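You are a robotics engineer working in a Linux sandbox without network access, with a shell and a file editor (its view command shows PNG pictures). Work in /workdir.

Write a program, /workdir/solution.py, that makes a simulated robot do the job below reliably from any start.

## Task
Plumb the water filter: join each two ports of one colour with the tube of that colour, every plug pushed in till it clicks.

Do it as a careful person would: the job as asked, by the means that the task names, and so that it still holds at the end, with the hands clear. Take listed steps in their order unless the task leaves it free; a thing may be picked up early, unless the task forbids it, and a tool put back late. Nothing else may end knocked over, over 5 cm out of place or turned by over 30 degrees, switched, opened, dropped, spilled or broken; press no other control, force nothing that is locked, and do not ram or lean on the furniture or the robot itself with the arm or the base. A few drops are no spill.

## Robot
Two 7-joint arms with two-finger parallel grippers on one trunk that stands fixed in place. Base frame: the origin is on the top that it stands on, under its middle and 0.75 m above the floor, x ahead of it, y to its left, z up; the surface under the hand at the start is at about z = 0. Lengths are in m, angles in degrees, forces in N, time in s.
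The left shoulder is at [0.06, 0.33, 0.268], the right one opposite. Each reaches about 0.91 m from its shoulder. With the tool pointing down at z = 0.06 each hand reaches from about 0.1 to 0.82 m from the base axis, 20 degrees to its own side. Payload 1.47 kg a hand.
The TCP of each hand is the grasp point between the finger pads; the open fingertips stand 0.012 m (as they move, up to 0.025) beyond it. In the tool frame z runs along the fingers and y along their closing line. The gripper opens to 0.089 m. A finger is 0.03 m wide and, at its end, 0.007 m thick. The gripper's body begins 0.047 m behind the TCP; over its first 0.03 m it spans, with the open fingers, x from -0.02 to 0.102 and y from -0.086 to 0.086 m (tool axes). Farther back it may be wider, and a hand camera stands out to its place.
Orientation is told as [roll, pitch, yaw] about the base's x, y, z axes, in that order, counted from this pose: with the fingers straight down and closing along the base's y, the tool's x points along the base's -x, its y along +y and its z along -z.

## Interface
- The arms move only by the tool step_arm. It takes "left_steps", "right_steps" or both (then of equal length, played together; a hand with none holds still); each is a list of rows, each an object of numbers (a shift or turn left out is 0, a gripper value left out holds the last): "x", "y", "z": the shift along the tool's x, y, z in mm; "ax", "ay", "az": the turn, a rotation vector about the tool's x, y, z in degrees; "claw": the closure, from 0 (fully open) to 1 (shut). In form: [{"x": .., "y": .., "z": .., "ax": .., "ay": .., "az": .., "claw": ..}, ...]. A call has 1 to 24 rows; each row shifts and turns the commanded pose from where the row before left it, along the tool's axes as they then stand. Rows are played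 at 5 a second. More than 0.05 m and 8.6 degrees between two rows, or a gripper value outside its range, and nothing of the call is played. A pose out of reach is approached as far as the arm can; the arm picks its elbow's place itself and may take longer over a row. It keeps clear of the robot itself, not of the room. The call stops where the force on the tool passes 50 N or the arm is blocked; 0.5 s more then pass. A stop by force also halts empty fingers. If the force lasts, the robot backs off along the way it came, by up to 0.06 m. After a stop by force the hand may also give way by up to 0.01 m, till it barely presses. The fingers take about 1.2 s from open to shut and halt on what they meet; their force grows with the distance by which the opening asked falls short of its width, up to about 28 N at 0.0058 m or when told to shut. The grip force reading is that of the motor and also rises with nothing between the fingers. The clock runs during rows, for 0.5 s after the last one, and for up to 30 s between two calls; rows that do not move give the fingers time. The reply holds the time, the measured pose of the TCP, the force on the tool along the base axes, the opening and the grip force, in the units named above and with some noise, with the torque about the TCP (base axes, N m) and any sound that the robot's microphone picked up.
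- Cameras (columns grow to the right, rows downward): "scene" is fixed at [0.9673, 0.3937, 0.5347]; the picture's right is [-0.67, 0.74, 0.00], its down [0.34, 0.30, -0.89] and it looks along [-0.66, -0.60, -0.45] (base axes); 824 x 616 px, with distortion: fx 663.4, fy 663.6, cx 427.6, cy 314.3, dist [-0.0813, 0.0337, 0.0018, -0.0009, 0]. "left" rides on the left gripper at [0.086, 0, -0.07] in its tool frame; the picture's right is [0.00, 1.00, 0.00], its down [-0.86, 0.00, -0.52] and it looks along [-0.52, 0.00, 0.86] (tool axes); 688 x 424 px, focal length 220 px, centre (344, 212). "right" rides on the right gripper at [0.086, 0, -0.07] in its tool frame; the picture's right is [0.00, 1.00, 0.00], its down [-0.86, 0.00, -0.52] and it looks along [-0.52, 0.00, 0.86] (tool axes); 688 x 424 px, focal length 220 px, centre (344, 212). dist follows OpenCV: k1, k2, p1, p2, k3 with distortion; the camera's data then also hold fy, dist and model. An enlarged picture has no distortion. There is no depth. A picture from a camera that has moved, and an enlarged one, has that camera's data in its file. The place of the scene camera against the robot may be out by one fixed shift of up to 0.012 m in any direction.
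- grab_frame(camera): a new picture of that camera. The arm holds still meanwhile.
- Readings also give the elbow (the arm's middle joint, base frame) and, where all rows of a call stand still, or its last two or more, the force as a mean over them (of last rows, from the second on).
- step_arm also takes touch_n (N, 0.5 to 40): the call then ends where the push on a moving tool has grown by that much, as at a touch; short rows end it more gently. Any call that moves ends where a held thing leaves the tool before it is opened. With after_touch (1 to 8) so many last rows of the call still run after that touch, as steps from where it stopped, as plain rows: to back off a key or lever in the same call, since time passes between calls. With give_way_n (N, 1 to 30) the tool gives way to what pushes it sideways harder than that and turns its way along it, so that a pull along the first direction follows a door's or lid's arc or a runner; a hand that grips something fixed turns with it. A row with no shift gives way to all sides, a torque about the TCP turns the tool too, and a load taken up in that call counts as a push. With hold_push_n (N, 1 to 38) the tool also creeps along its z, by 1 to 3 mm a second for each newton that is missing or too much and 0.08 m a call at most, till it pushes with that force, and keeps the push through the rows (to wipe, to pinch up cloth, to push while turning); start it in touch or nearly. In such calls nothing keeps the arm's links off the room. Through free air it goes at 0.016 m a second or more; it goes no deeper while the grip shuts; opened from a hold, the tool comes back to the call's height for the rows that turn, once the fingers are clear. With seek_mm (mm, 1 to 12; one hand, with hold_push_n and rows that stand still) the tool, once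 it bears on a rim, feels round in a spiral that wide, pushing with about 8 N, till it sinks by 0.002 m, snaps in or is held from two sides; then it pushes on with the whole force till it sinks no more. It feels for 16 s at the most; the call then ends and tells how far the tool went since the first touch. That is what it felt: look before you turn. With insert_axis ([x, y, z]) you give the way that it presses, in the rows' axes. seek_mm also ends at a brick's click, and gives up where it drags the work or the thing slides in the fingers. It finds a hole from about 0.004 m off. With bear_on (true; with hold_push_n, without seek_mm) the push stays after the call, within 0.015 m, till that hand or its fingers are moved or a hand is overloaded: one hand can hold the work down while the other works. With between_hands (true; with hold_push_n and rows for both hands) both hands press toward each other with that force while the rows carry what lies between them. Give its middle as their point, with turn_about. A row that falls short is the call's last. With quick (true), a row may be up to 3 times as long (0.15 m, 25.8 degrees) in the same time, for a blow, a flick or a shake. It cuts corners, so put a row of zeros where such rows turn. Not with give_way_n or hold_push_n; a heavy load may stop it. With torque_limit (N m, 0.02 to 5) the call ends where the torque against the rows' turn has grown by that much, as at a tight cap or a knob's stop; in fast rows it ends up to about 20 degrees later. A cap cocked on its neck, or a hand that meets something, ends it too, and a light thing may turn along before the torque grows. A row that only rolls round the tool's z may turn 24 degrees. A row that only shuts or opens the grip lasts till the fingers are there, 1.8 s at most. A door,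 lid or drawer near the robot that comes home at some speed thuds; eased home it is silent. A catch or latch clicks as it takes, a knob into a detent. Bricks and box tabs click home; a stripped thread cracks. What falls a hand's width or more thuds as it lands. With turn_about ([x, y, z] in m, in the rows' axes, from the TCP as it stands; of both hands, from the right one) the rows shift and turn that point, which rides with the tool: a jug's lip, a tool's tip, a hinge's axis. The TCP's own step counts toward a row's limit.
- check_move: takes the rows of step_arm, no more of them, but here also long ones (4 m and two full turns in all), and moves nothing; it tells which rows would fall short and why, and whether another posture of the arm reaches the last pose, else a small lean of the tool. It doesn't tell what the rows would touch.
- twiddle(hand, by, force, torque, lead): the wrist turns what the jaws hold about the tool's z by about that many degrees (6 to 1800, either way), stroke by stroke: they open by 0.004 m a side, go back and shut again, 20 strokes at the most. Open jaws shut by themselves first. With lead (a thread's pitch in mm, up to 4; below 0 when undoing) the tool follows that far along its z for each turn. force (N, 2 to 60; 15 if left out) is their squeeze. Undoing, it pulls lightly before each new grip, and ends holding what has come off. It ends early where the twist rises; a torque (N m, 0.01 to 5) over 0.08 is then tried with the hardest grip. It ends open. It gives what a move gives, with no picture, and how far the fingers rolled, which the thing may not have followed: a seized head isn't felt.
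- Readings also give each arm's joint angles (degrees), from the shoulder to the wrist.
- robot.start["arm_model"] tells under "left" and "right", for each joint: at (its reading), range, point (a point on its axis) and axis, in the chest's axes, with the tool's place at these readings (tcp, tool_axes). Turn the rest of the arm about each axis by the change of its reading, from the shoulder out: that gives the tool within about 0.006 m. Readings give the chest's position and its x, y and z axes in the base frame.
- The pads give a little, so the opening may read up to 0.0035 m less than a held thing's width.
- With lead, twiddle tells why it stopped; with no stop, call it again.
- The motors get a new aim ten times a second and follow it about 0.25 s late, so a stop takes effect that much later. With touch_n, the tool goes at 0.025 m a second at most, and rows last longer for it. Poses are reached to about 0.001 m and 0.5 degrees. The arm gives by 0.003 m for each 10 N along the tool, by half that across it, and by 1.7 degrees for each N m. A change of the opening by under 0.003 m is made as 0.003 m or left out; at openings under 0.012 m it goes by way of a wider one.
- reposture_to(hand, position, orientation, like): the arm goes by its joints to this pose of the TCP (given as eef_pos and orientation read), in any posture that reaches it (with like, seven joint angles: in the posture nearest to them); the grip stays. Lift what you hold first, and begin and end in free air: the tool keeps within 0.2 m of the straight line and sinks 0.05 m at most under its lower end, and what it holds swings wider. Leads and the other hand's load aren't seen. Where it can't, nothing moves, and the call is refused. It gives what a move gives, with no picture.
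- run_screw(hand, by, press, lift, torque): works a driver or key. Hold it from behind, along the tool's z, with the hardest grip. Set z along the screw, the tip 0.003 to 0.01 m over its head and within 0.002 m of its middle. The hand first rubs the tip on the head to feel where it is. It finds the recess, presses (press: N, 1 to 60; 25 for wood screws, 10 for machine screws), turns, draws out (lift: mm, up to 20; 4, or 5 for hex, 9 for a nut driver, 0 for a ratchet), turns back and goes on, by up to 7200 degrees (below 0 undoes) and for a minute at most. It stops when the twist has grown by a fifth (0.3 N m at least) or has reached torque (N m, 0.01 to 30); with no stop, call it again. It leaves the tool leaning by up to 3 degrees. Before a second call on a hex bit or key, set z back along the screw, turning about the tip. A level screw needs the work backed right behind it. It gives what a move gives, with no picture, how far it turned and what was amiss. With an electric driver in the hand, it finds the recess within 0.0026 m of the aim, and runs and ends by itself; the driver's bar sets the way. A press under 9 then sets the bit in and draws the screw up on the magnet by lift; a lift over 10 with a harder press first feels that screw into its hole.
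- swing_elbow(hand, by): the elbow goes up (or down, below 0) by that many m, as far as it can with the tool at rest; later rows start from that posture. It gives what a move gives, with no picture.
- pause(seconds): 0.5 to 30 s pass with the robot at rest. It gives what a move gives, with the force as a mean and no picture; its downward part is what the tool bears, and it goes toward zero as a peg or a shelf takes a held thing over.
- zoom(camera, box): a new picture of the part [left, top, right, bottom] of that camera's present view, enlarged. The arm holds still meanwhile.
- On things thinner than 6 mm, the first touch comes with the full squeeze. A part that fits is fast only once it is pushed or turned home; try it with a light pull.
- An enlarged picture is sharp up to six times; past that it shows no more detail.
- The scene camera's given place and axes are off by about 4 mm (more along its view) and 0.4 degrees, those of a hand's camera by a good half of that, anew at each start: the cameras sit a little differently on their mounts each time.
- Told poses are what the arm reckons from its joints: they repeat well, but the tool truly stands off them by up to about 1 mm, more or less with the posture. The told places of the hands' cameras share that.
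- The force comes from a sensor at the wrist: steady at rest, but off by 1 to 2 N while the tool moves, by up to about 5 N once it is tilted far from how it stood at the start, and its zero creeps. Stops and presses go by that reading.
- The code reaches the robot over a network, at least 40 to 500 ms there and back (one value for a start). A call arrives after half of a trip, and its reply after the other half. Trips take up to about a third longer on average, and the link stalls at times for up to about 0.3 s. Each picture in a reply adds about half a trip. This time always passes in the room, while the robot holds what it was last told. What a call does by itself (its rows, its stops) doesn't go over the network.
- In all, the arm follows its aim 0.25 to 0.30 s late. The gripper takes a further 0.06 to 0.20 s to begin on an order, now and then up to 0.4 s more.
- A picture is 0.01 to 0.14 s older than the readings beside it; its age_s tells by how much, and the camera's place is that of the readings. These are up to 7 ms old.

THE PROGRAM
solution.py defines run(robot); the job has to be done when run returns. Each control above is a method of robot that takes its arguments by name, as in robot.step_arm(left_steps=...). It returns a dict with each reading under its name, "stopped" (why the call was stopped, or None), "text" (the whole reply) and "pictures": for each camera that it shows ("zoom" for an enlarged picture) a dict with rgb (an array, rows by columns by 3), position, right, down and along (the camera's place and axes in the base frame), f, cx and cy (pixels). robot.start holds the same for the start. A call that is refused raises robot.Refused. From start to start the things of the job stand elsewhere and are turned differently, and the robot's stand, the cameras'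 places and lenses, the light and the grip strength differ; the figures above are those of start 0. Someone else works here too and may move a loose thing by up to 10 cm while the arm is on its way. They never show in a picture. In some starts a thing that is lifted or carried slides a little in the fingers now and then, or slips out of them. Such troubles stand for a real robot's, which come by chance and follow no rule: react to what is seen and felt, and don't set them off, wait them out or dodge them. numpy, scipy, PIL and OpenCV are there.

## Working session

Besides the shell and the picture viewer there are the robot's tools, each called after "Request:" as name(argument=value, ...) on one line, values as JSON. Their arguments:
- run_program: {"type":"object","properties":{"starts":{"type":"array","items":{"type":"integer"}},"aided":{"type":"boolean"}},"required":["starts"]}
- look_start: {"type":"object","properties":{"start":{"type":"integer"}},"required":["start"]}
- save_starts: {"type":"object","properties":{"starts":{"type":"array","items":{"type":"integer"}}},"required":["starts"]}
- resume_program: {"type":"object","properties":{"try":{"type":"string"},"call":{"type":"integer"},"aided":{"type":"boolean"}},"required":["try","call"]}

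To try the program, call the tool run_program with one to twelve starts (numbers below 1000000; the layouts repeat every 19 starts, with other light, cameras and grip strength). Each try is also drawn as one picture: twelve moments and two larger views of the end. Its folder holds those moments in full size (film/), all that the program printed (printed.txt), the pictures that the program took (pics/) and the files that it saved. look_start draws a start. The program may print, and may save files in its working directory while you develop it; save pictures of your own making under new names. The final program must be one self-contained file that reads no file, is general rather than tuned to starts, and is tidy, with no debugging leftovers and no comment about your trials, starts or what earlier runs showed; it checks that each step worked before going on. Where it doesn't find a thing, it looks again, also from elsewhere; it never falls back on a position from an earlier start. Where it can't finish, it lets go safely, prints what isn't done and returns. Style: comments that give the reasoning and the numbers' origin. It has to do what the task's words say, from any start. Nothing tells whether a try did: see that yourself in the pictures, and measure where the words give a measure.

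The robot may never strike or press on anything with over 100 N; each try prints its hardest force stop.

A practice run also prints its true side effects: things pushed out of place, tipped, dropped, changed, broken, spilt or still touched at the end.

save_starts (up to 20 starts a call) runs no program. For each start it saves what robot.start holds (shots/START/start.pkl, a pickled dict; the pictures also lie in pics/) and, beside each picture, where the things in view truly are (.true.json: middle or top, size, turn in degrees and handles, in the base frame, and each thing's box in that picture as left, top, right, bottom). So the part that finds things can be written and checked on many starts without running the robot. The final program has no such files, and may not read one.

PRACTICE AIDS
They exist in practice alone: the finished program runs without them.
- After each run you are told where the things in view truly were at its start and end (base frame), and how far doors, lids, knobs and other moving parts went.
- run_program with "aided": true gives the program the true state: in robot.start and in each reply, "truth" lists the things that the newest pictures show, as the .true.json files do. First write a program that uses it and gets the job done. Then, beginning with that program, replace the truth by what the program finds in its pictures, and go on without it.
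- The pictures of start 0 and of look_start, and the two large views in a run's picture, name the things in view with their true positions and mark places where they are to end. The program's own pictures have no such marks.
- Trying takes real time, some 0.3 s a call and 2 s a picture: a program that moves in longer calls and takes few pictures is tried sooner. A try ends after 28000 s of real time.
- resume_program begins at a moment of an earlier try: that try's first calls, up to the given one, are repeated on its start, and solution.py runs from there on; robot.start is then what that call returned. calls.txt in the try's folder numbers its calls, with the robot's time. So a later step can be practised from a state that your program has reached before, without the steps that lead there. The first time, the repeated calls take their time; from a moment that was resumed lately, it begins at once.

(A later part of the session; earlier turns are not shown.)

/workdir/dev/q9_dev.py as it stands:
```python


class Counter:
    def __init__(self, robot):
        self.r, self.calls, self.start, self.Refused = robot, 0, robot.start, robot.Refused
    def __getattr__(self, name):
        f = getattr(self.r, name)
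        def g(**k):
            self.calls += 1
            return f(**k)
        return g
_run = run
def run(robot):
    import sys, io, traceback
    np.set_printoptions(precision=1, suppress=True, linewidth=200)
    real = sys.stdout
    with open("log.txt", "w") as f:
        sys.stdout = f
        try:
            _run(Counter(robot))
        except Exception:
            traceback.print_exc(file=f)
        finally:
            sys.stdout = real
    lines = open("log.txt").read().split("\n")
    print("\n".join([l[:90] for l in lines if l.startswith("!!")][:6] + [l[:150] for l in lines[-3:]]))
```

```bash
cd /workdir && ls && ls dev && wc -l solution.py dev/q*.py && cat dev/build.sh
```

```text
__pycache__
dev
pics
runs
shots
solution.py
start0
base0.py
brief.sh
build.sh
c1.py
c2.py
d1.py
d2.py
e1.py
e2.py
e3.py
e4.py
e5.py
g1.py
g2.py
g3.py
geo.py
lay.py
ld.py
mont.py
old_q3_job.py
old_q4_job.py
p1_core.py
p2_arm.py
q1_see.py
q2_arm.py
q3_plan.py
q4_job.py
q9_dev.py
seq.py
sol_018.py
sol_021.py
t1.py
t10.py
t11.py
t12.py
t13.py
t14.py
t15.py
t16.py
t17.py
t2.py
t3.py
t4.py
t5.py
t6.py
t7.py
t8.py
t9.py
top.py
v1.py
x1.py
  1485 solution.py
   445 dev/q1_see.py
   173 dev/q2_arm.py
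   102 dev/q3_plan.py
   739 dev/q4_job.py
    26 dev/q9_dev.py
  2970 total
cd /workdir/dev; cat q1_see.py q2_arm.py q3_plan.py q4_job.py $1 q9_dev.py > ../solution.py; python3 -m py_compile ../solution.py
```

```bash
cd /workdir && cat dev/q1_see.py
```

```text
from functools import cached_property, lru_cache
from itertools import permutations

import cv2
import numpy as np
from scipy.optimize import least_squares, linear_sum_assignment
from scipy.sparse.csgraph import dijkstra
from scipy.spatial import cKDTree
from scipy.spatial.transform import Rotation

UP = np.array([0.0, 0.0, 1.0])
PORTS = 12
PORT_PITCH = 0.058
PORT_Z, TOP_Z = 0.041, 0.081
DISC_R = 0.017
FULL_GAP = 0.0889
WOOD = np.array([0.425, 0.333, 0.242], np.float32)
HUES = {"red": (-22, 8.5), "orange": (8.5, 28.5), "yellow": (28.5, 70), "green": (85, 175), "blue": (203, 243),
        "purple": (250, 310)}
COLOURS = list(HUES)
WHITE = len(COLOURS)
STEM, STEM_R = 0.015, 0.00315
BODY, BODY_R = 0.028, 0.007
COLLAR, COLLAR_R = 0.006, 0.0045
TUBE_R = 0.0028
REST_Z = 0.0068
ARC_Z = 0.034


def heading(angle):
    """Level unit vector, `angle` degrees from the base's x."""
    angle = np.radians(angle)
    return np.stack([np.cos(angle), np.sin(angle), np.zeros_like(angle)], -1)


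def angle_of(v):
    return float(np.degrees(np.arctan2(v[1], v[0])))


def wrap(angle):
    return (angle + 180.0) % 360.0 - 180.0


def ramp(x, low, high):
    return np.clip((x - low) / (high - low), 0, 1)


def disc(size):
    return cv2.getStructuringElement(cv2.MORPH_ELLIPSE, (size, size))


def tool_axes(angle, lean):
    """Fingers down, the camera's side towards `angle`, the wrist leaning that way by `lean`."""
    return Rotation.from_euler("yz", [lean, angle], degrees=True).as_matrix() @ np.diag([1.0, -1.0, -1.0])


def saturation(rgb):
    top = rgb.max(-1)
    return (top - rgb.min(-1)) / (top + 12.0)


def wood_balance(rgb):
    pixels = cv2.blur(rgb, (5, 5))[::5, ::5].reshape(-1, 3).astype(np.float32)
    red, green, blue = pixels.T
    brown = pixels[(red > 30) & (red > 1.1 * green) & (green > 1.15 * blue)]
    return WOOD / np.median(brown / brown.sum(1, keepdims=True), 0) if len(brown) > 200 else np.ones(3, np.float32)


class View:
    def __init__(self, picture, fix=np.zeros(6), balance=None):
        self.picture = picture
        self.rgb = np.asarray(picture["rgb"])
        self.told = np.array([picture["right"], picture["down"], picture["along"]], float).T
        self.focal = np.array([picture["f"], picture.get("fy", picture["f"])], float)
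        self.centre = np.array([picture["cx"], picture["cy"]], float) - 0.5
        self.dist = np.array(picture["dist"], float) if "dist" in picture else None
        self.balance = wood_balance(self.rgb) if balance is None else balance
        self.correct(fix)
        self.labels = self.classify()

    def correct(self, fix):
        self.origin = np.array(self.picture["position"], float) + self.told @ fix[:3]
        self.axes = self.told @ Rotation.from_rotvec(fix[3:]).as_matrix()

    def classify(self):
        rgb = cv2.GaussianBlur(self.rgb.astype(np.float32), (0, 0), 0.8) * self.balance
        sat = saturation(rgb)
        hue = (cv2.cvtColor(rgb / 255, cv2.COLOR_RGB2HSV)[..., 0] + 35) % 360 - 35
        hue -= ramp(sat, 0.45, 0.65) * (rgb.max(-1) - 140) / 30
        tint = (hue - 28.5) * sat
        window = min(2 * int(0.015 * self.focal[0] / self.origin[2]) + 3, 255)

        def contrast(channel):
            return channel / (cv2.medianBlur(np.clip(channel, 0, 255).astype(np.uint8), window) + 8.0)

        not_wood = np.maximum(ramp(tint, -3.3, -5.5) + ramp(tint, 3.5, 6), ramp(contrast(rgb.max(-1)), 1.3, 1.55) * ramp(np.abs(tint), 1, 2))
        vivid = ramp(sat, 0.22, 0.34) * ramp(rgb.max(-1), 10, 20) * not_wood
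        outside = np.array([np.abs(wrap(hue - (low + high) / 2)) - (high - low) / 2 for low, high in HUES.values()])
        paints = vivid * ramp(outside, 2, -2)
        bar = np.ones((1, window // 3 | 1), np.uint8)
        glints = np.array([cv2.morphologyEx(paint, cv2.MORPH_CLOSE, bar) - paint for paint in paints])
        glints *= not_wood * ramp(sat, 0.58, 0.48) * ramp(sat, 0.08, 0.14) * ramp(outside, 30, 20)
        white = ramp(contrast(rgb.min(-1)), 1.1, 1.4) * ramp(sat, 0.4, 0.28)
        return np.stack([*(paints * (1 - glints.max(0) + glints) + glints), white]).astype(np.float32)

    def project(self, points):
        local = (np.asarray(points) - self.origin) @ self.axes
        xy = local[..., :2] / np.maximum(local[..., 2:], 1e-3)
        if self.dist is not None:
            k1, k2, p1, p2, _ = self.dist
            xy = np.clip(xy, -1.2, 1.2)
            x, y = xy[..., 0], xy[..., 1]
            r2 = x * x + y * y
            gain = 1 + k1 * r2 + k2 * r2 * r2
            xy = np.stack([x * gain + 2 * p1 * x * y + p2 * (r2 + 2 * x * x),
                           y * gain + 2 * p2 * x * y + p1 * (r2 + 2 * y * y)], -1)
        return xy * self.focal + self.centre

    def rays(self, pixels):
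        xy = (np.asarray(pixels, float) - self.centre) / self.focal
        return np.concatenate([xy, np.ones_like(xy[..., :1])], -1) @ self.axes.T

    def on_plane(self, pixels, point, normal):
        rays = self.rays(pixels)
        return self.origin + rays * (((point - self.origin) @ normal) / (rays @ normal))[..., None]

    def sample(self, points, image=None):
        """Colours at a 2-D array of 3-D points; black outside the picture."""
        px = self.project(points).astype(np.float32)
        image = self.rgb.astype(np.float32) if image is None else image
        return cv2.remap(image, px[..., 0], px[..., 1], cv2.INTER_LINEAR)


class Plan:
    """The labels of a view, laid out on a level plane."""

    def __init__(self, views, height, low, high, cell=0.001, raised=()):
        self.low, self.cell, self.height = np.array(low[:2]), cell, height
        x, y = np.meshgrid(np.arange(low[0], high[0], cell), np.arange(low[1], high[1], cell), indexing="ij")
        self.points = np.stack([x, y, np.full_like(x, height)], -1)
        self.layers = 0
        for view in views:
            pixels = [view.project(self.points + UP * lift).astype(np.float32) for lift in (0, ARC_Z - height)]
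            self.layers += np.stack([cv2.remap(layer, pixels[index in raised], None, cv2.INTER_LINEAR)
                                     for index, layer in enumerate(view.labels)]) / len(views)

    def at(self, layer, points):
        cells = np.rint((points[..., :2] - self.low) / self.cell).astype(int)
        cells = np.clip(cells, 0, np.array(layer.shape) - 1)
        return layer[cells[..., 0], cells[..., 1]]

    def mean(self, layer, middles, angles, offsets):
        """A layer's mean over a pattern of offsets, for the pattern laid at each middle and at each angle."""
        offsets = offsets[:, :1, None] * heading(angles) + offsets[:, 1:, None] * heading(angles + 90)
        return sum(self.at(layer, middles[:, None] + offset) for offset in offsets) / len(offsets)

    @cached_property
    def solid(self):
        """Each colour's cells, without the fringes (under 4 mm wide) that pictures have along edges, and without
        lone specks smaller than a plug's body, such as the grain of the wood gives in deep shadow."""
        masks = []
        for layer in self.layers[:WHITE]:
            mask = cv2.morphologyEx((layer > 0.4).astype(np.uint8), cv2.MORPH_OPEN, disc(4))
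            groups = cv2.connectedComponents(cv2.dilate(mask, disc(15)))[1]
            masks.append(mask * (np.bincount(groups.ravel(), mask.ravel()) > 380)[groups])
        return np.array(masks)


class Plug:
    def __init__(self, colour, middle, angle, pitch=0.0, score=0.0):
        self.colour, self.middle, self.angle, self.pitch, self.score = colour, np.array(middle), angle, pitch, score

    @property
    def back(self):
        return heading(self.angle) * np.cos(np.radians(self.pitch)) + UP * np.sin(np.radians(self.pitch))

    @property
    def tip(self):
        return self.middle - self.back * (BODY / 2 + STEM)


def spots(along, across):
    return np.array([(a, b) for a in along for b in across]) / 1000


def find_plugs(plan, colour):
    paint, white = plan.layers[colour], plan.layers[WHITE]
    thick = cv2.GaussianBlur(paint, (0, 0), 0.004 / plan.cell)
    middles = plan.points[::2, ::2][thick[::2, ::2] > 0.5]
    if not len(middles):
        return []
    paint, white = (cv2.GaussianBlur(layer, (0, 0), 1.0) for layer in (paint, white))
    angles = np.arange(-180, 180, 5.0)

    def mean(layer, offsets):
        return plan.mean(layer, middles, angles, offsets)

    body = mean(paint, spots((-12, -6, 0, 6, 12), (-5, 0, 5)))
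    beside = mean(paint, np.r_[spots((-10, 0, 10), (-11, 11)), spots((-19, 25), (-6.5, 6.5))])
    tube = mean(paint, spots((19, 26, 33), (0,)))
    stem = mean(white, spots((-19, -22, -25), (0,))) - mean(white, np.r_[spots((-22,), (-7, 7)), spots((-35,), (0,))])
    score = 0.55 * body - 0.2 * beside + 0.15 * tube + 0.3 * np.maximum(stem, 0)
    plugs = []
    while len(plugs) < 4 and score.max() > 0.5:
        index, turn = np.unravel_index(score.argmax(), score.shape)
        plug = Plug(colour, middles[index], angles[turn], score=float(score.max()))
        plugs.append(plug)
        tips = middles[:, None] - heading(angles) * (BODY / 2 + STEM / 2)
        score[np.linalg.norm(tips - plug.middle + plug.back * (BODY / 2 + STEM / 2), axis=-1) < 0.009] = 0
        offset = middles - plug.middle
        score[(np.abs(offset @ plug.back) < 0.024) & (np.abs(offset @ heading(plug.angle + 90)) < 0.006)] = 0
    return plugs


def clutter(plan, plug):
    """The share of the ground under the two open fingers that tubes and plugs take up."""
    offsets = spots(range(-10, 21, 3), (-19, -16.5, -14, -11.5, 11.5, 14, 16.5, 19))
    return float(plan.mean(plan.solid.max(0), plug.middle[None], np.array([plug.angle]), offsets)[0, 0])


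def stem_clutter(plan, plug):
    """The same for fingers that take the plug by its stem; other stems count too."""
    offsets = spots(range(-49, -18, 3), (-14, -11, -8, 8, 11, 14))
    return float(plan.mean(plan.solid.max(0) + plan.layers[WHITE], plug.middle[None], np.array([plug.angle]), offsets)[0, 0])


def find_stretch(plan, colour, near, avoid=()):
    """A straight piece of the tube with room for the fingers, as close to `near` as may be."""
    paint = plan.layers[colour]
    middles = plan.points[::2, ::2][paint[::2, ::2] > 0.7]
    if not len(middles):
        return None
    angles = np.arange(-90, 90, 7.5)
    line = plan.mean(paint, middles, angles, spots((-12, -6, 0, 6, 12), (-1.5, 1.5)))
    beside = plan.mean(plan.solid.max(0), middles, angles, spots(range(-16, 17, 4), (-15, -11, -7, 7, 11, 15)))
    score = line - 5 * beside - 2 * np.linalg.norm((middles - near)[:, :2], axis=1)[:, None]
    for point in avoid:
        score[np.linalg.norm((middles - point)[:, :2], axis=1) < 0.015] -= 0.15
    index, turn = np.unravel_index(score.argmax(), score.shape)
    return Plug(colour, middles[index], angles[turn], score=float(score.max()))


def crossings(masks, where):
    """Pairs of colours (upper, lower): the upper one fills a gap between two pieces of the lower."""
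    pairs = set()
    for lower, mask in enumerate(masks):
        count, pieces = cv2.connectedComponents(mask)
        gaps = where & (sum(cv2.dilate((pieces == i).astype(np.uint8), disc(21)) for i in range(1, count)) > 1)
        pairs |= {(upper, lower) for upper in range(WHITE) if upper != lower and masks[upper][gaps].sum() > 25}
    return pairs


def coverage(view, plug, part, pixels, soft):
    start, end, radius = part
    side = heading(plug.angle + 90)
    ring = radius * heading(np.arange(0.0, 360, 22.5))[:, :2] @ np.array([side, np.cross(plug.back, side)])
    corners = view.project(np.concatenate([plug.middle + plug.back * station + ring for station in (start, end)]))
    hull = corners[cv2.convexHull(corners.astype(np.float32), returnPoints=False)[:, 0]]
    edges = np.roll(hull, -1, 0) - hull
    normals = edges[:, ::-1] * [1, -1] / np.linalg.norm(edges, axis=1, keepdims=True)
    return ramp(((hull * normals).sum(1) - pixels @ normals.T).min(1), -soft, soft)


PARTS = ((-BODY / 2 - STEM, -BODY / 2, STEM_R), (-BODY / 2, BODY / 2, BODY_R),
         (BODY / 2, BODY / 2 + COLLAR, COLLAR_R), (BODY / 2, BODY / 2 + 0.03, TUBE_R))


def fit_plug(views, guess, unit):
    def prior(plug):
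        lowest = min(plug.tip[2] - STEM_R, plug.middle[2] - BODY / 2 * abs(plug.back[2]) - BODY_R + 0.001)
        return [plug.pitch / 15, min(lowest, 0) / 0.0003]

    def build(p):
        return Plug(guess.colour, guess.middle + p[:3] / 1000, guess.angle + p[3], guess.pitch + p[4])

    def residuals(p):
        plug = build(p)
        parts = [prior(plug)]
        for view, pixels, soft, paint, white, weight in samples:
            stem, *rest = (coverage(view, plug, part, pixels, soft) for part in PARTS)
            painted = np.max(rest, 0)
            parts += [(painted - paint) * weight, (stem * (1 - painted) - white) * weight]
        return np.concatenate(parts)

    p = np.zeros(5)
    for blur in (0.002, 0.001, 0.0005):
        plug, samples = build(p), []
        for view in views:
            scale = view.focal[0] / ((plug.middle - view.origin) @ view.axes[:, 2])
            reach = np.arange(-0.045, 0.045, blur) * scale
            pixels = (view.project(plug.middle) + np.stack(np.meshgrid(reach, reach), -1)).reshape(-1, 2)
            near = np.max([coverage(view, plug, part, pixels, 4 * blur * scale) for part in PARTS[:3]], 0) > 0
            pixels = pixels[near & (pixels > 0).all(1) & (pixels < np.array(view.rgb.shape[1::-1]) - 1).all(1)]
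            pixels = pixels[~unit.fills(view, pixels)]
            column, row = np.rint(pixels).astype(int).T
            paint, white = view.labels[guess.colour], view.labels[WHITE]
            known = 1 - np.clip(view.labels[:WHITE].sum(0) - paint, 0, 1)
            paint, white, known = (cv2.GaussianBlur(layer, (0, 0), blur * scale * 0.7)[row, column]
                                   for layer in (paint, white, known))
            samples.append((view, np.rint(pixels), 1.3 * blur * scale, paint, white, known * blur / 0.001))
        p = least_squares(residuals, p, diff_step=None, x_scale=[1, 1, 1, 3, 3], ftol=1e-3, xtol=1e-3, max_nfev=25).x
    plug = build(p)
    matches = []
    for view, pixels, soft, paint, white, weight in samples:
        stem, body = (coverage(view, plug, part, pixels, soft) for part in PARTS[:2])
        matches.append([body @ paint / (body.sum() + 1), (stem * (1 - body)) @ white / (stem @ (1 - body) + 1)])
    plug.seen = np.min(matches, 0)
    return plug


def find_tip(view, plug):
    """Shift of the stem's tip, across the line of sight, from where `plug` has it; and how well it matched."""
    depth = (plug.tip - view.origin) @ view.axes[:, 2]
    scale = view.focal[0] / depth
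    half, search = int(0.008 * scale), int(0.009 * scale)
    centre = np.rint(view.project(plug.tip)).astype(int)
    steps = np.arange(-half, half + 1)
    pixels = (centre + np.stack(np.meshgrid(steps, steps), -1)).reshape(-1, 2)
    band = coverage(view, plug, PARTS[0], pixels, 0.0016 * scale)
    front = (pixels - centre) @ (view.project(plug.tip) - view.project(plug.middle)) > 0
    inside, outside = (band > 0.5) & (band < 1) & front, (band < 0.5) & (band > 0) & front
    kernel = (inside / inside.sum() - outside / outside.sum()).reshape(len(steps), -1).astype(np.float32)
    white = cv2.morphologyEx(view.labels[WHITE], cv2.MORPH_OPEN, disc(int(0.002 * scale) | 1))
    patch = cv2.getRectSubPix(white, (2 * (half + search) + 1,) * 2, tuple(map(float, centre)))
    _, match, _, corner = cv2.minMaxLoc(cv2.matchTemplate(patch, kernel, cv2.TM_CCORR))
    return view.axes[:, :2] @ (np.array(corner) - search) / scale, match


class Filter:
    def __init__(self, x, y, angle, z=PORT_Z):
        self.middle, self.angle = np.array([x, y, z]), angle
        self.out, self.along = heading(angle), heading(angle + 90)

    def port(self, index):
        return self.middle + (np.asarray(index)[..., None] - (PORTS - 1) / 2) * PORT_PITCH * self.along

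    def place(self, out, along, z):
        return (self.middle + out * self.out + along * self.along) * [1, 1, 0] + z * UP

    def local(self, point):
        return (point - self.middle) @ self.out, (point - self.middle) @ self.along

    def flat(self, points):
        return np.stack(self.local(points), -1)

    def fills(self, view, pixels):
        """Which of the pixels have the filter, or the 2 mm before its foot, on their line of sight."""
        out, along = self.local(np.array([view.on_plane(pixels, UP * z, UP) for z in (0.0, TOP_Z)]))
        return ((out < 0.002) & (np.abs(along) < 0.36)).any(0)


def match_filter(views, colours=None):
    plans = [Plan([view], PORT_Z, (0.0, -0.8), (0.7, 0.8), 0.002) for view in views]
    layers = np.max([plan.layers[:WHITE] for plan in plans], 0)
    layers = np.array([cv2.GaussianBlur(layer, (0, 0), 3) for layer in layers])
    anything = layers.sum(0)
    middles = plans[0].points[75:250:2, 225:575:2]
    best = 0.0, None
    for angle in np.arange(-30, 30.1, 1.0):
        row = Filter(0, 0, angle)
        score = sum(plans[0].at(anything if colours is None else layers[colours[i]], middles + row.port(i))
                    - 0.5 * plans[0].at(anything, middles + row.port(i + 0.5)) for i in range(PORTS)) / PORTS
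        if score.max() > best[0]:
            best = score.max(), Filter(*middles[np.unravel_index(score.argmax(), score.shape)][:2], angle)
    return best[1] if best[0] > 0.3 else None


def disc_colours(view, unit):
    ring = 0.011 * heading(np.arange(0.0, 360, 30))[:, :2] @ np.array([unit.along, UP])
    points = unit.port(np.arange(PORTS))[:, None] + ring
    return np.array([view.sample(points, layer).mean(1) for layer in view.labels[:WHITE]]).T


def read_colours(views, unit):
    votes = sum(disc_colours(view, unit) for view in views)
    _, slots = linear_sum_assignment(-np.repeat(votes, 2, axis=1))
    return slots // 2


def disc_centre(view, guess, along):
    """Pixel of the centre of the disc that lies within 20 mm of `guess` on the face, else None."""
    cell, half = 0.0005, 90
    steps = np.arange(-half, half + 1) * cell
    patch = view.sample(guess + steps[None, :, None] * along + steps[:, None, None] * UP)
    whiteness = patch.min(-1)
    low, high = np.quantile(whiteness, (0.6, 0.9))
    face = patch[(whiteness >= low) & (whiteness <= high)].mean(0) + 1
    patch *= face.max() / face
    sat = cv2.GaussianBlur(saturation(patch), (0, 0), 1.0)
    radius = DISC_R / cell
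    r = np.hypot(*np.mgrid[-44:45, -44:45])
    inside, outside = (r > radius - 9) & (r < radius - 2), (r > radius + 2) & (r < radius + 9)
    kernel = (inside / inside.sum() - outside / outside.sum()).astype(np.float32)
    response = cv2.matchTemplate(sat, kernel, cv2.TM_CCORR)
    _, contrast, _, corner = cv2.minMaxLoc(response)
    if contrast < 0.15:
        return None
    centre = np.array(corner) + 44.0
    turn = np.linspace(0, 2 * np.pi, 72, endpoint=False)
    spokes = np.stack([np.cos(turn), np.sin(turn)], -1)
    radii = radius + np.arange(-8, 8.01, 0.25)
    grid = (centre + spokes[:, None] * radii[:, None]).astype(np.float32)
    colours = cv2.remap(patch, grid[..., 0], grid[..., 1], cv2.INTER_LINEAR)
    inner, outer = colours[:, :10].mean(1), colours[:, -10:].mean(1)
    clear = (saturation(inner) - saturation(outer) > 0.6 * contrast) & (outer.min(-1) > 1.5 * inner.min(-1) + 8)
    if clear.sum() < 30:
        return None
    step = outer - inner
    share = np.einsum("srk,sk->sr", colours - inner[:, None], step) / ((step ** 2).sum(-1)[:, None] + 1e-6)
    edge = radii[0] + 0.25 * (np.clip(1 - share, 0, 1).sum(1) - 0.5)
    terms = np.c_[spokes, np.ones(len(spokes))][clear]
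    fit = least_squares(lambda p: terms @ p - edge[clear], [0, 0, radius], loss="cauchy", f_scale=0.4)
    good = np.abs(fit.fun) < 1.0
    if good.sum() < 30 or np.linalg.norm(spokes[clear][good].mean(0)) > 0.55 or abs(fit.x[2] - radius) > 3:
        return None
    shift = (centre + fit.x[:2] - half) * cell
    return view.project(guess + shift[0] * along + shift[1] * UP)


def see_ports(view, unit, colours):
    """{port index: pixel} of the discs that this view shows clearly, in their own colours."""
    seen = {}
    shares = disc_colours(view, unit)
    for index in range(PORTS):
        place = unit.port(index)
        ray = view.origin - place
        if shares[index, colours[index]] > 0.25 and ray @ unit.out > 0.35 * np.linalg.norm(ray):
            pixel = disc_centre(view, place, unit.along)
            if pixel is not None:
                seen[index] = pixel
    return seen


def disc_errors(view, unit, seen):
    """How far, in mm across the line of sight, each seen disc is from where `unit` has it."""
    places = unit.port(list(seen))
    depth = (places - view.origin) @ view.axes[:, 2]
    return ((view.project(places) - list(seen.values())) / view.focal * depth[:, None]).ravel() * 1000


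def plug_in_port(view, unit, port, colour):
    """How much of a plug's rear shows in its colour where it stands when home. Were the port empty, these lines of
    sight would end on the white face under the disc. Of each row the best counts, for the body's faces glint."""
    offsets = spots((18, 22, 26, 30), (-4, 0, 4)).reshape(4, 3, 2) @ np.array([unit.out, unit.along])
    return view.sample(unit.port(port) + offsets, view.labels[colour]).max(1).mean()
```

```bash
cd /workdir && cat dev/q2_arm.py dev/q3_plan.py dev/q9_dev.py
```

```text
class Blocked(Exception):
    """A move ended short of its goal."""


class Arm:
    def __init__(self, rig, name):
        self.rig, self.robot, self.state, self.name = rig, rig.robot, rig.state, name
        robot = rig.robot
        self.side = 1 if name == "left" else -1
        model = robot.start["arm_model"][name]
        self.shoulder = np.array(model["point"][0], float) + robot.start["chest position"]
        self.fix, self.balance = np.zeros(6), None
        self.senses = np.sign([model["axis"][0][2], model["axis"][6][2]])
        self.angle = self.bearing(self.position) + self.senses[1] * self.read("joint angles")[6]
        self.adopt_measured_pose()

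    def read(self, key):
        return np.array(self.state[f"{self.name}_{key}"], float)

    @property
    def position(self):
        return self.read("eef_pos")

    @property
    def axes(self):
        turn = Rotation.from_euler("xyz", self.read("orientation"), degrees=True)
        return turn.as_matrix() @ np.diag([-1.0, 1.0, -1.0])

    def bearing(self, point):
        return angle_of(point - self.shoulder)

    def adopt_measured_pose(self):
        self.aim, self.aim_axes = self.position, self.axes
        self.angle += wrap(angle_of(self.aim_axes[:, 0]) - self.angle)
        self.lean = float(np.degrees(np.arcsin(-self.aim_axes[2, 0])))

    def rows(self, path, step=0.048, turn=8.0):
        """Rows that take the commanded pose through the waypoints (position, angle, lean)."""
        rows, last, point, axes = [], np.r_[self.aim, self.angle, self.lean], self.aim, self.aim_axes
        for waypoint in path:
            goal = np.hstack(waypoint)
            count = np.ceil(max(np.linalg.norm((goal - last)[:3]) / step, np.linalg.norm((goal - last)[3:]) / turn))
            for pose in np.linspace(last, goal, max(int(count), 1) + 1)[1:]:
                shift = axes.T @ (pose[:3] - point) * 1000
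                spin = Rotation.from_matrix(axes.T @ tool_axes(*pose[3:])).as_rotvec(degrees=True)
                rows.append(dict(zip(("x", "y", "z", "ax", "ay", "az"), map(float, [*shift, *spin]))))
                point, axes = pose[:3], tool_axes(*pose[3:])
            last = goal
        return rows

    def plan(self, path, step=0.048):
        rows = self.rows(path, step)
        self.aim, self.angle, self.lean = path[-1]
        self.aim_axes = tool_axes(self.angle, self.lean)
        return rows

    def reaches(self, *path):
        reply = self.robot.check_move(**{f"{self.name}_steps": self.rows(path, 0.2, 45.0)})
        return "short" not in reply["text"]

    @property
    def force(self):
        return self.read("mean force" if f"{self.name}_mean force" in self.state else "ft_force")

    def move(self, *path, step=0.048, within=0.006):
        self.rig.move({self: path}, step, within)

    def set_upright(self):
        """Over many moves the elbow wanders sideways and back, where it would meet the window. This brings it
        back over the line from the shoulder to the hand: the third and fifth joints at 0."""
        joints, bearing = self.read("joint angles"), self.bearing(self.position)
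        log("   posture", self.name, joints, self.read("elbow") * 1000)  #dev
        if abs(joints[2]) > 25:
            first, last = self.senses * (bearing, self.angle - bearing)
            self.rig.call("reposture_to", hand=self.name, position=self.position.tolist(),
                          orientation=self.read("orientation").tolist(), like=[first, 0, 0, joints[3], 0, 90, last])
            self.rig.adopt_measured_poses()
            log("   upright", self.name, self.read("joint angles"), self.read("elbow") * 1000, self.state["stopped"])  #dev

    def glide(self, position, angle, lean, step=0.03):
        """A straight move that starts and ends softly, so that a hanging tube hardly swings."""
        start, goal = np.r_[self.aim, self.angle, self.lean], np.r_[position, angle, lean]
        count = int(np.pi / 2 * max(np.linalg.norm((goal - start)[:3]) / step, abs(goal[3] - start[3]) / 6)) + 2
        poses = start + (goal - start) * (1 - np.cos(np.linspace(0, np.pi, count + 1)[1:, None])) / 2
        self.move(*[(pose[:3], pose[3], pose[4]) for pose in poses])

    def shifted(self, shift):
        return self.aim + shift, self.angle, self.lean

    def feel(self, shift, force, step=0.004, creep=0.0):
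        """A guarded straight move that creeps over its last `creep` m; True if it ended at a touch."""
        near, goal = self.shifted(shift * (1 - creep / np.linalg.norm(shift))), self.shifted(shift)
        return not self.rig.play({self: self.plan([near], step) + self.plan([goal], 0.0015)}, touch_n=force)

    def lean_on(self, shift):
        """A small step while in contact; gives the force on the tool once it stands still."""
        if not self.rig.play({self: self.plan([self.shifted(shift)]) + [{}, {}]}) and not self.rig.false_alarm():
            raise Blocked(self.state["stopped"])
        return self.force

    def grip(self, gap):
        for _ in range(2):
            if self.rig.play({self: [{"claw": float(1 - gap / FULL_GAP)}]}):
                break

    def look(self, box=None):
        if box is None:
            reply = self.robot.grab_frame(camera=self.name)
        else:
            reply = self.robot.zoom(camera=self.name, box=list(box))
        return View(next(iter(reply["pictures"].values())), self.fix, self.balance)


class Rig:
    """Both arms and their latest readings."""

    def __init__(self, robot):
        self.robot, self.state = robot, dict(robot.start)
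        self.arms = [Arm(self, name) for name in ("left", "right")]

    def call(self, control, **arguments):
        reply = getattr(self.robot, control)(**arguments)
        self.state.clear()
        self.state.update(reply)
        for arm in self.arms: arm.back = min(getattr(arm, "back", 9), arm.read("elbow")[0])  #dev

    def adopt_measured_poses(self):
        for arm in self.arms:
            arm.adopt_measured_pose()

    def play(self, rows, **options):
        """Plays each arm's rows, 24 to a call; False if a call was stopped."""
        count = max(map(len, rows.values()))
        for first in range(0, count, 24):
            steps = {f"{arm.name}_steps": (own + [{}] * count)[first:min(first + 24, count)] for arm, own in rows.items()}
            self.call("step_arm", **steps, **options)
            if self.state["stopped"]:
                if "changed by" not in self.state["stopped"]: log("   STOP", self.state["stopped"], [(a.name, a.position * 1000, a.force) for a in rows])
                self.adopt_measured_poses()
                return False
        return True

    def false_alarm(self):
        """Whether the last stop was for a thing that left open fingers, which had only been touching it."""
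        return any(f"({arm.name} hand): the held thing left" in self.state["stopped"] and arm.read("finger_gap") > 0.018
                   for arm in self.arms)

    def move(self, paths, step=0.048, within=0.006):
        """Moves through free air. Rows are relative, so a tenth of a degree in the reckoned axes grows into mm over
        a long way: each move is therefore reckoned from the measured end of the last, and repeated if it is off."""
        for _ in range(3):
            if not self.play({arm: arm.plan(path, step) + [{}] for arm, path in paths.items()}):
                if self.false_alarm():
                    continue
                raise Blocked(self.state["stopped"])
            short = [arm for arm in paths if np.linalg.norm(arm.position - arm.aim) > 0.006]
            if short:
                log("   short", [(arm.name, np.round((arm.position - arm.aim) * 1000), arm.force) for arm in short])
                if any(np.linalg.norm(arm.force) > 6 for arm in short):
                    raise Blocked("something is in the way")
                self.play({arm: [{}, {}] for arm in short})
            for arm in paths:
                if np.linalg.norm(arm.position - arm.aim) > 0.006:
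                    arm.adopt_measured_pose()
                arm.aim = arm.position
            paths = {arm: path[-1:] for arm, path in paths.items() if np.linalg.norm(arm.position - path[-1][0]) > within}
            if not paths:
                return
            if within < 0.002: log("   off", [(arm.position - path[-1][0]) * 1000 for arm, path in paths.items()])  #dev
        if any(np.linalg.norm(arm.position - path[-1][0]) > 0.006 for arm, path in paths.items()):
            raise Blocked("the pose is out of reach")


TRAIL = 0.072
LANDINGS = ((0.05, 0.1), (0.056, 0.115), (0.042, 0.085), (0.068, 0.13), (0.034, 0.07), (0.078, 0.145), (0.085, 0.162))
NOWHERE = np.array([[9.0, 9.0]])


def port_along(port):
    return (port - (PORTS - 1) / 2) * PORT_PITCH


def arc(port, mate):
    """Points (out, along) of a joined tube. Tubes of 0.33 m stand out 0.135 m in a pointed arch between ports
    four apart and 0.175 m in a square U between neighbours."""
    half = abs(port_along(mate) - port_along(port)) / 2
    depth = np.sqrt(max(0.141 ** 2 - (0.85 * half) ** 2, 0.05 ** 2))
    out = (BODY + COLLAR + depth) * np.sin(np.linspace(0, np.pi / 2, 60))
    width = half * np.sqrt(1 - ramp(out - BODY - COLLAR, 0, depth) ** (2 * PORT_PITCH / half))
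    return np.concatenate([np.c_[out, port_along((port + mate) / 2) + side * width] for side in (-1, 1)])


def footprint(spot, skew=0.0):
    """Points (out, along) on the axis of a plug that lies at `spot`, over the width of the fingers."""
    return np.array(spot) + np.array([[-0.012], [0.005], [0.022]]) * heading(skew)[:2]


def crowding(obstacles, points):
    """0 where the fingers have room at these points (they are 0.03 m out at an arc's height), 1 where they have none."""
    return float(ramp(obstacles.query(points)[0].min(), 0.045, 0.02))


def splay(aside):
    """The turn of a half-joined tube's free plug that lies this far aside of the joined one."""
    return -550 * (aside - np.copysign(0.055, aside))


def landing(port, mate, obstacles):
    """(crowding, (out, along)) of the best place for a tube's second plug to wait while its first is in `port`.
    The farther from that port, the more it turns away. Its tip first comes down 0.03 m farther out."""
    way, options = np.sign(mate - port), []
    for out, aside in LANDINGS:
        spot = max(out, 0.06), port_along(port) + way * aside
        points = np.r_[footprint((out, spot[1]), splay(way * aside)), [[spot[0] + 0.03, spot[1]]]]
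        options.append((crowding(obstacles, points) + 0.01 * len(options), spot))
    return min(options)


class Tube:
    """One tube as a survey shows it."""

    def __init__(self, colour, ports, joined):
        self.colour, self.ports = colour, ports
        self.open = [port for port in ports if port not in joined]
        self.plugs, self.cells, self.under = [], np.empty((0, 2)), set()

    def mate(self, port):
        return sum(self.ports) - port

    def port_for(self, plug):
        """The plug on the left of the U goes to the left port, so that the tube ends without a twist."""
        return self.open[-1] if plug.side > 0 else self.open[0]

    def lies_in(self, low, high, near=-np.inf, far=0.18):
        """Whether more than a few mm of it (8 cells of 2 x 2 mm) lie in that box."""
        return ((self.cells > (near, low)) & (self.cells < (far, high))).all(1).sum() > 8

    def free_end(self):
        """The cell that lies farthest, going along the tube, from its joined plug or else from its far bend."""
        start = (0.0, port_along(self.mate(self.open[0]))) if len(self.open) == 1 else self.cells[self.cells[:, 0].argmax()]
        tree = cKDTree(self.cells)
        way = dijkstra(tree.sparse_distance_matrix(tree, 0.018).tocsr(), indices=tree.query(start)[1])
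        return self.cells[np.nan_to_num(way, posinf=0.0).argmax()]

    def blocks(self, tube, zone):
        return self is not tube and (self in tube.under or self.lies_in(*zone))


def best_order(tubes, handicap):
    """[(tube, its first port, its zone)] for the loose tubes, such that few have to be moved aside (0.25 each)
    and each second plug can wait clear of the tubes joined before it (up to 1 where it can't).
    The zone is the stretch along the filter that has to be free for it."""
    loose = [tube for tube in tubes if len(tube.open) == 2 and len(tube.cells)]

    @lru_cache(None)
    def option(tube, port, done):
        cost, spot = landing(port, tube.mate(port), cKDTree(np.concatenate([NOWHERE] + [arc(*other.ports) for other in done])))
        ends = *map(port_along, tube.ports), spot[1]
        zone = min(ends) - 0.028, max(ends) + 0.028
        return cost + handicap[port], zone, frozenset(other for other in loose if other.blocks(tube, zone)) - done

    best = np.inf, []
    for order in permutations(loose):
        total, steps, done, moved = 0.0, [], frozenset(tube for tube in tubes if len(tube.open) < 2), set()
        for tube in order:
            options = {port: option(tube, port, done) for port in tube.ports}
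            cost, port = min((cost + 0.25 * len(blockers - moved), port) for port, (cost, _, blockers) in options.items())
            total += cost * (1.1 - 0.02 * len(steps))
            steps.append((tube, port, options[port][1]))
            done, moved = done | {tube}, moved | options[port][2]
        if total < best[0]:
            best = total, steps
    return best[1]


class Counter:
    def __init__(self, robot):
        self.r, self.calls, self.start, self.Refused = robot, 0, robot.start, robot.Refused
    def __getattr__(self, name):
        f = getattr(self.r, name)
        def g(**k):
            self.calls += 1
            return f(**k)
        return g
_run = run
def run(robot):
    import sys, io, traceback
    np.set_printoptions(precision=1, suppress=True, linewidth=200)
    real = sys.stdout
    with open("log.txt", "w") as f:
        sys.stdout = f
        try:
            _run(Counter(robot))
        except Exception:
            traceback.print_exc(file=f)
        finally:
            sys.stdout = real
    lines = open("log.txt").read().split("\n")
    print("\n".join([l[:90] for l in lines if l.startswith("!!")][:6] + [l[:150] for l in lines[-3:]]))
```

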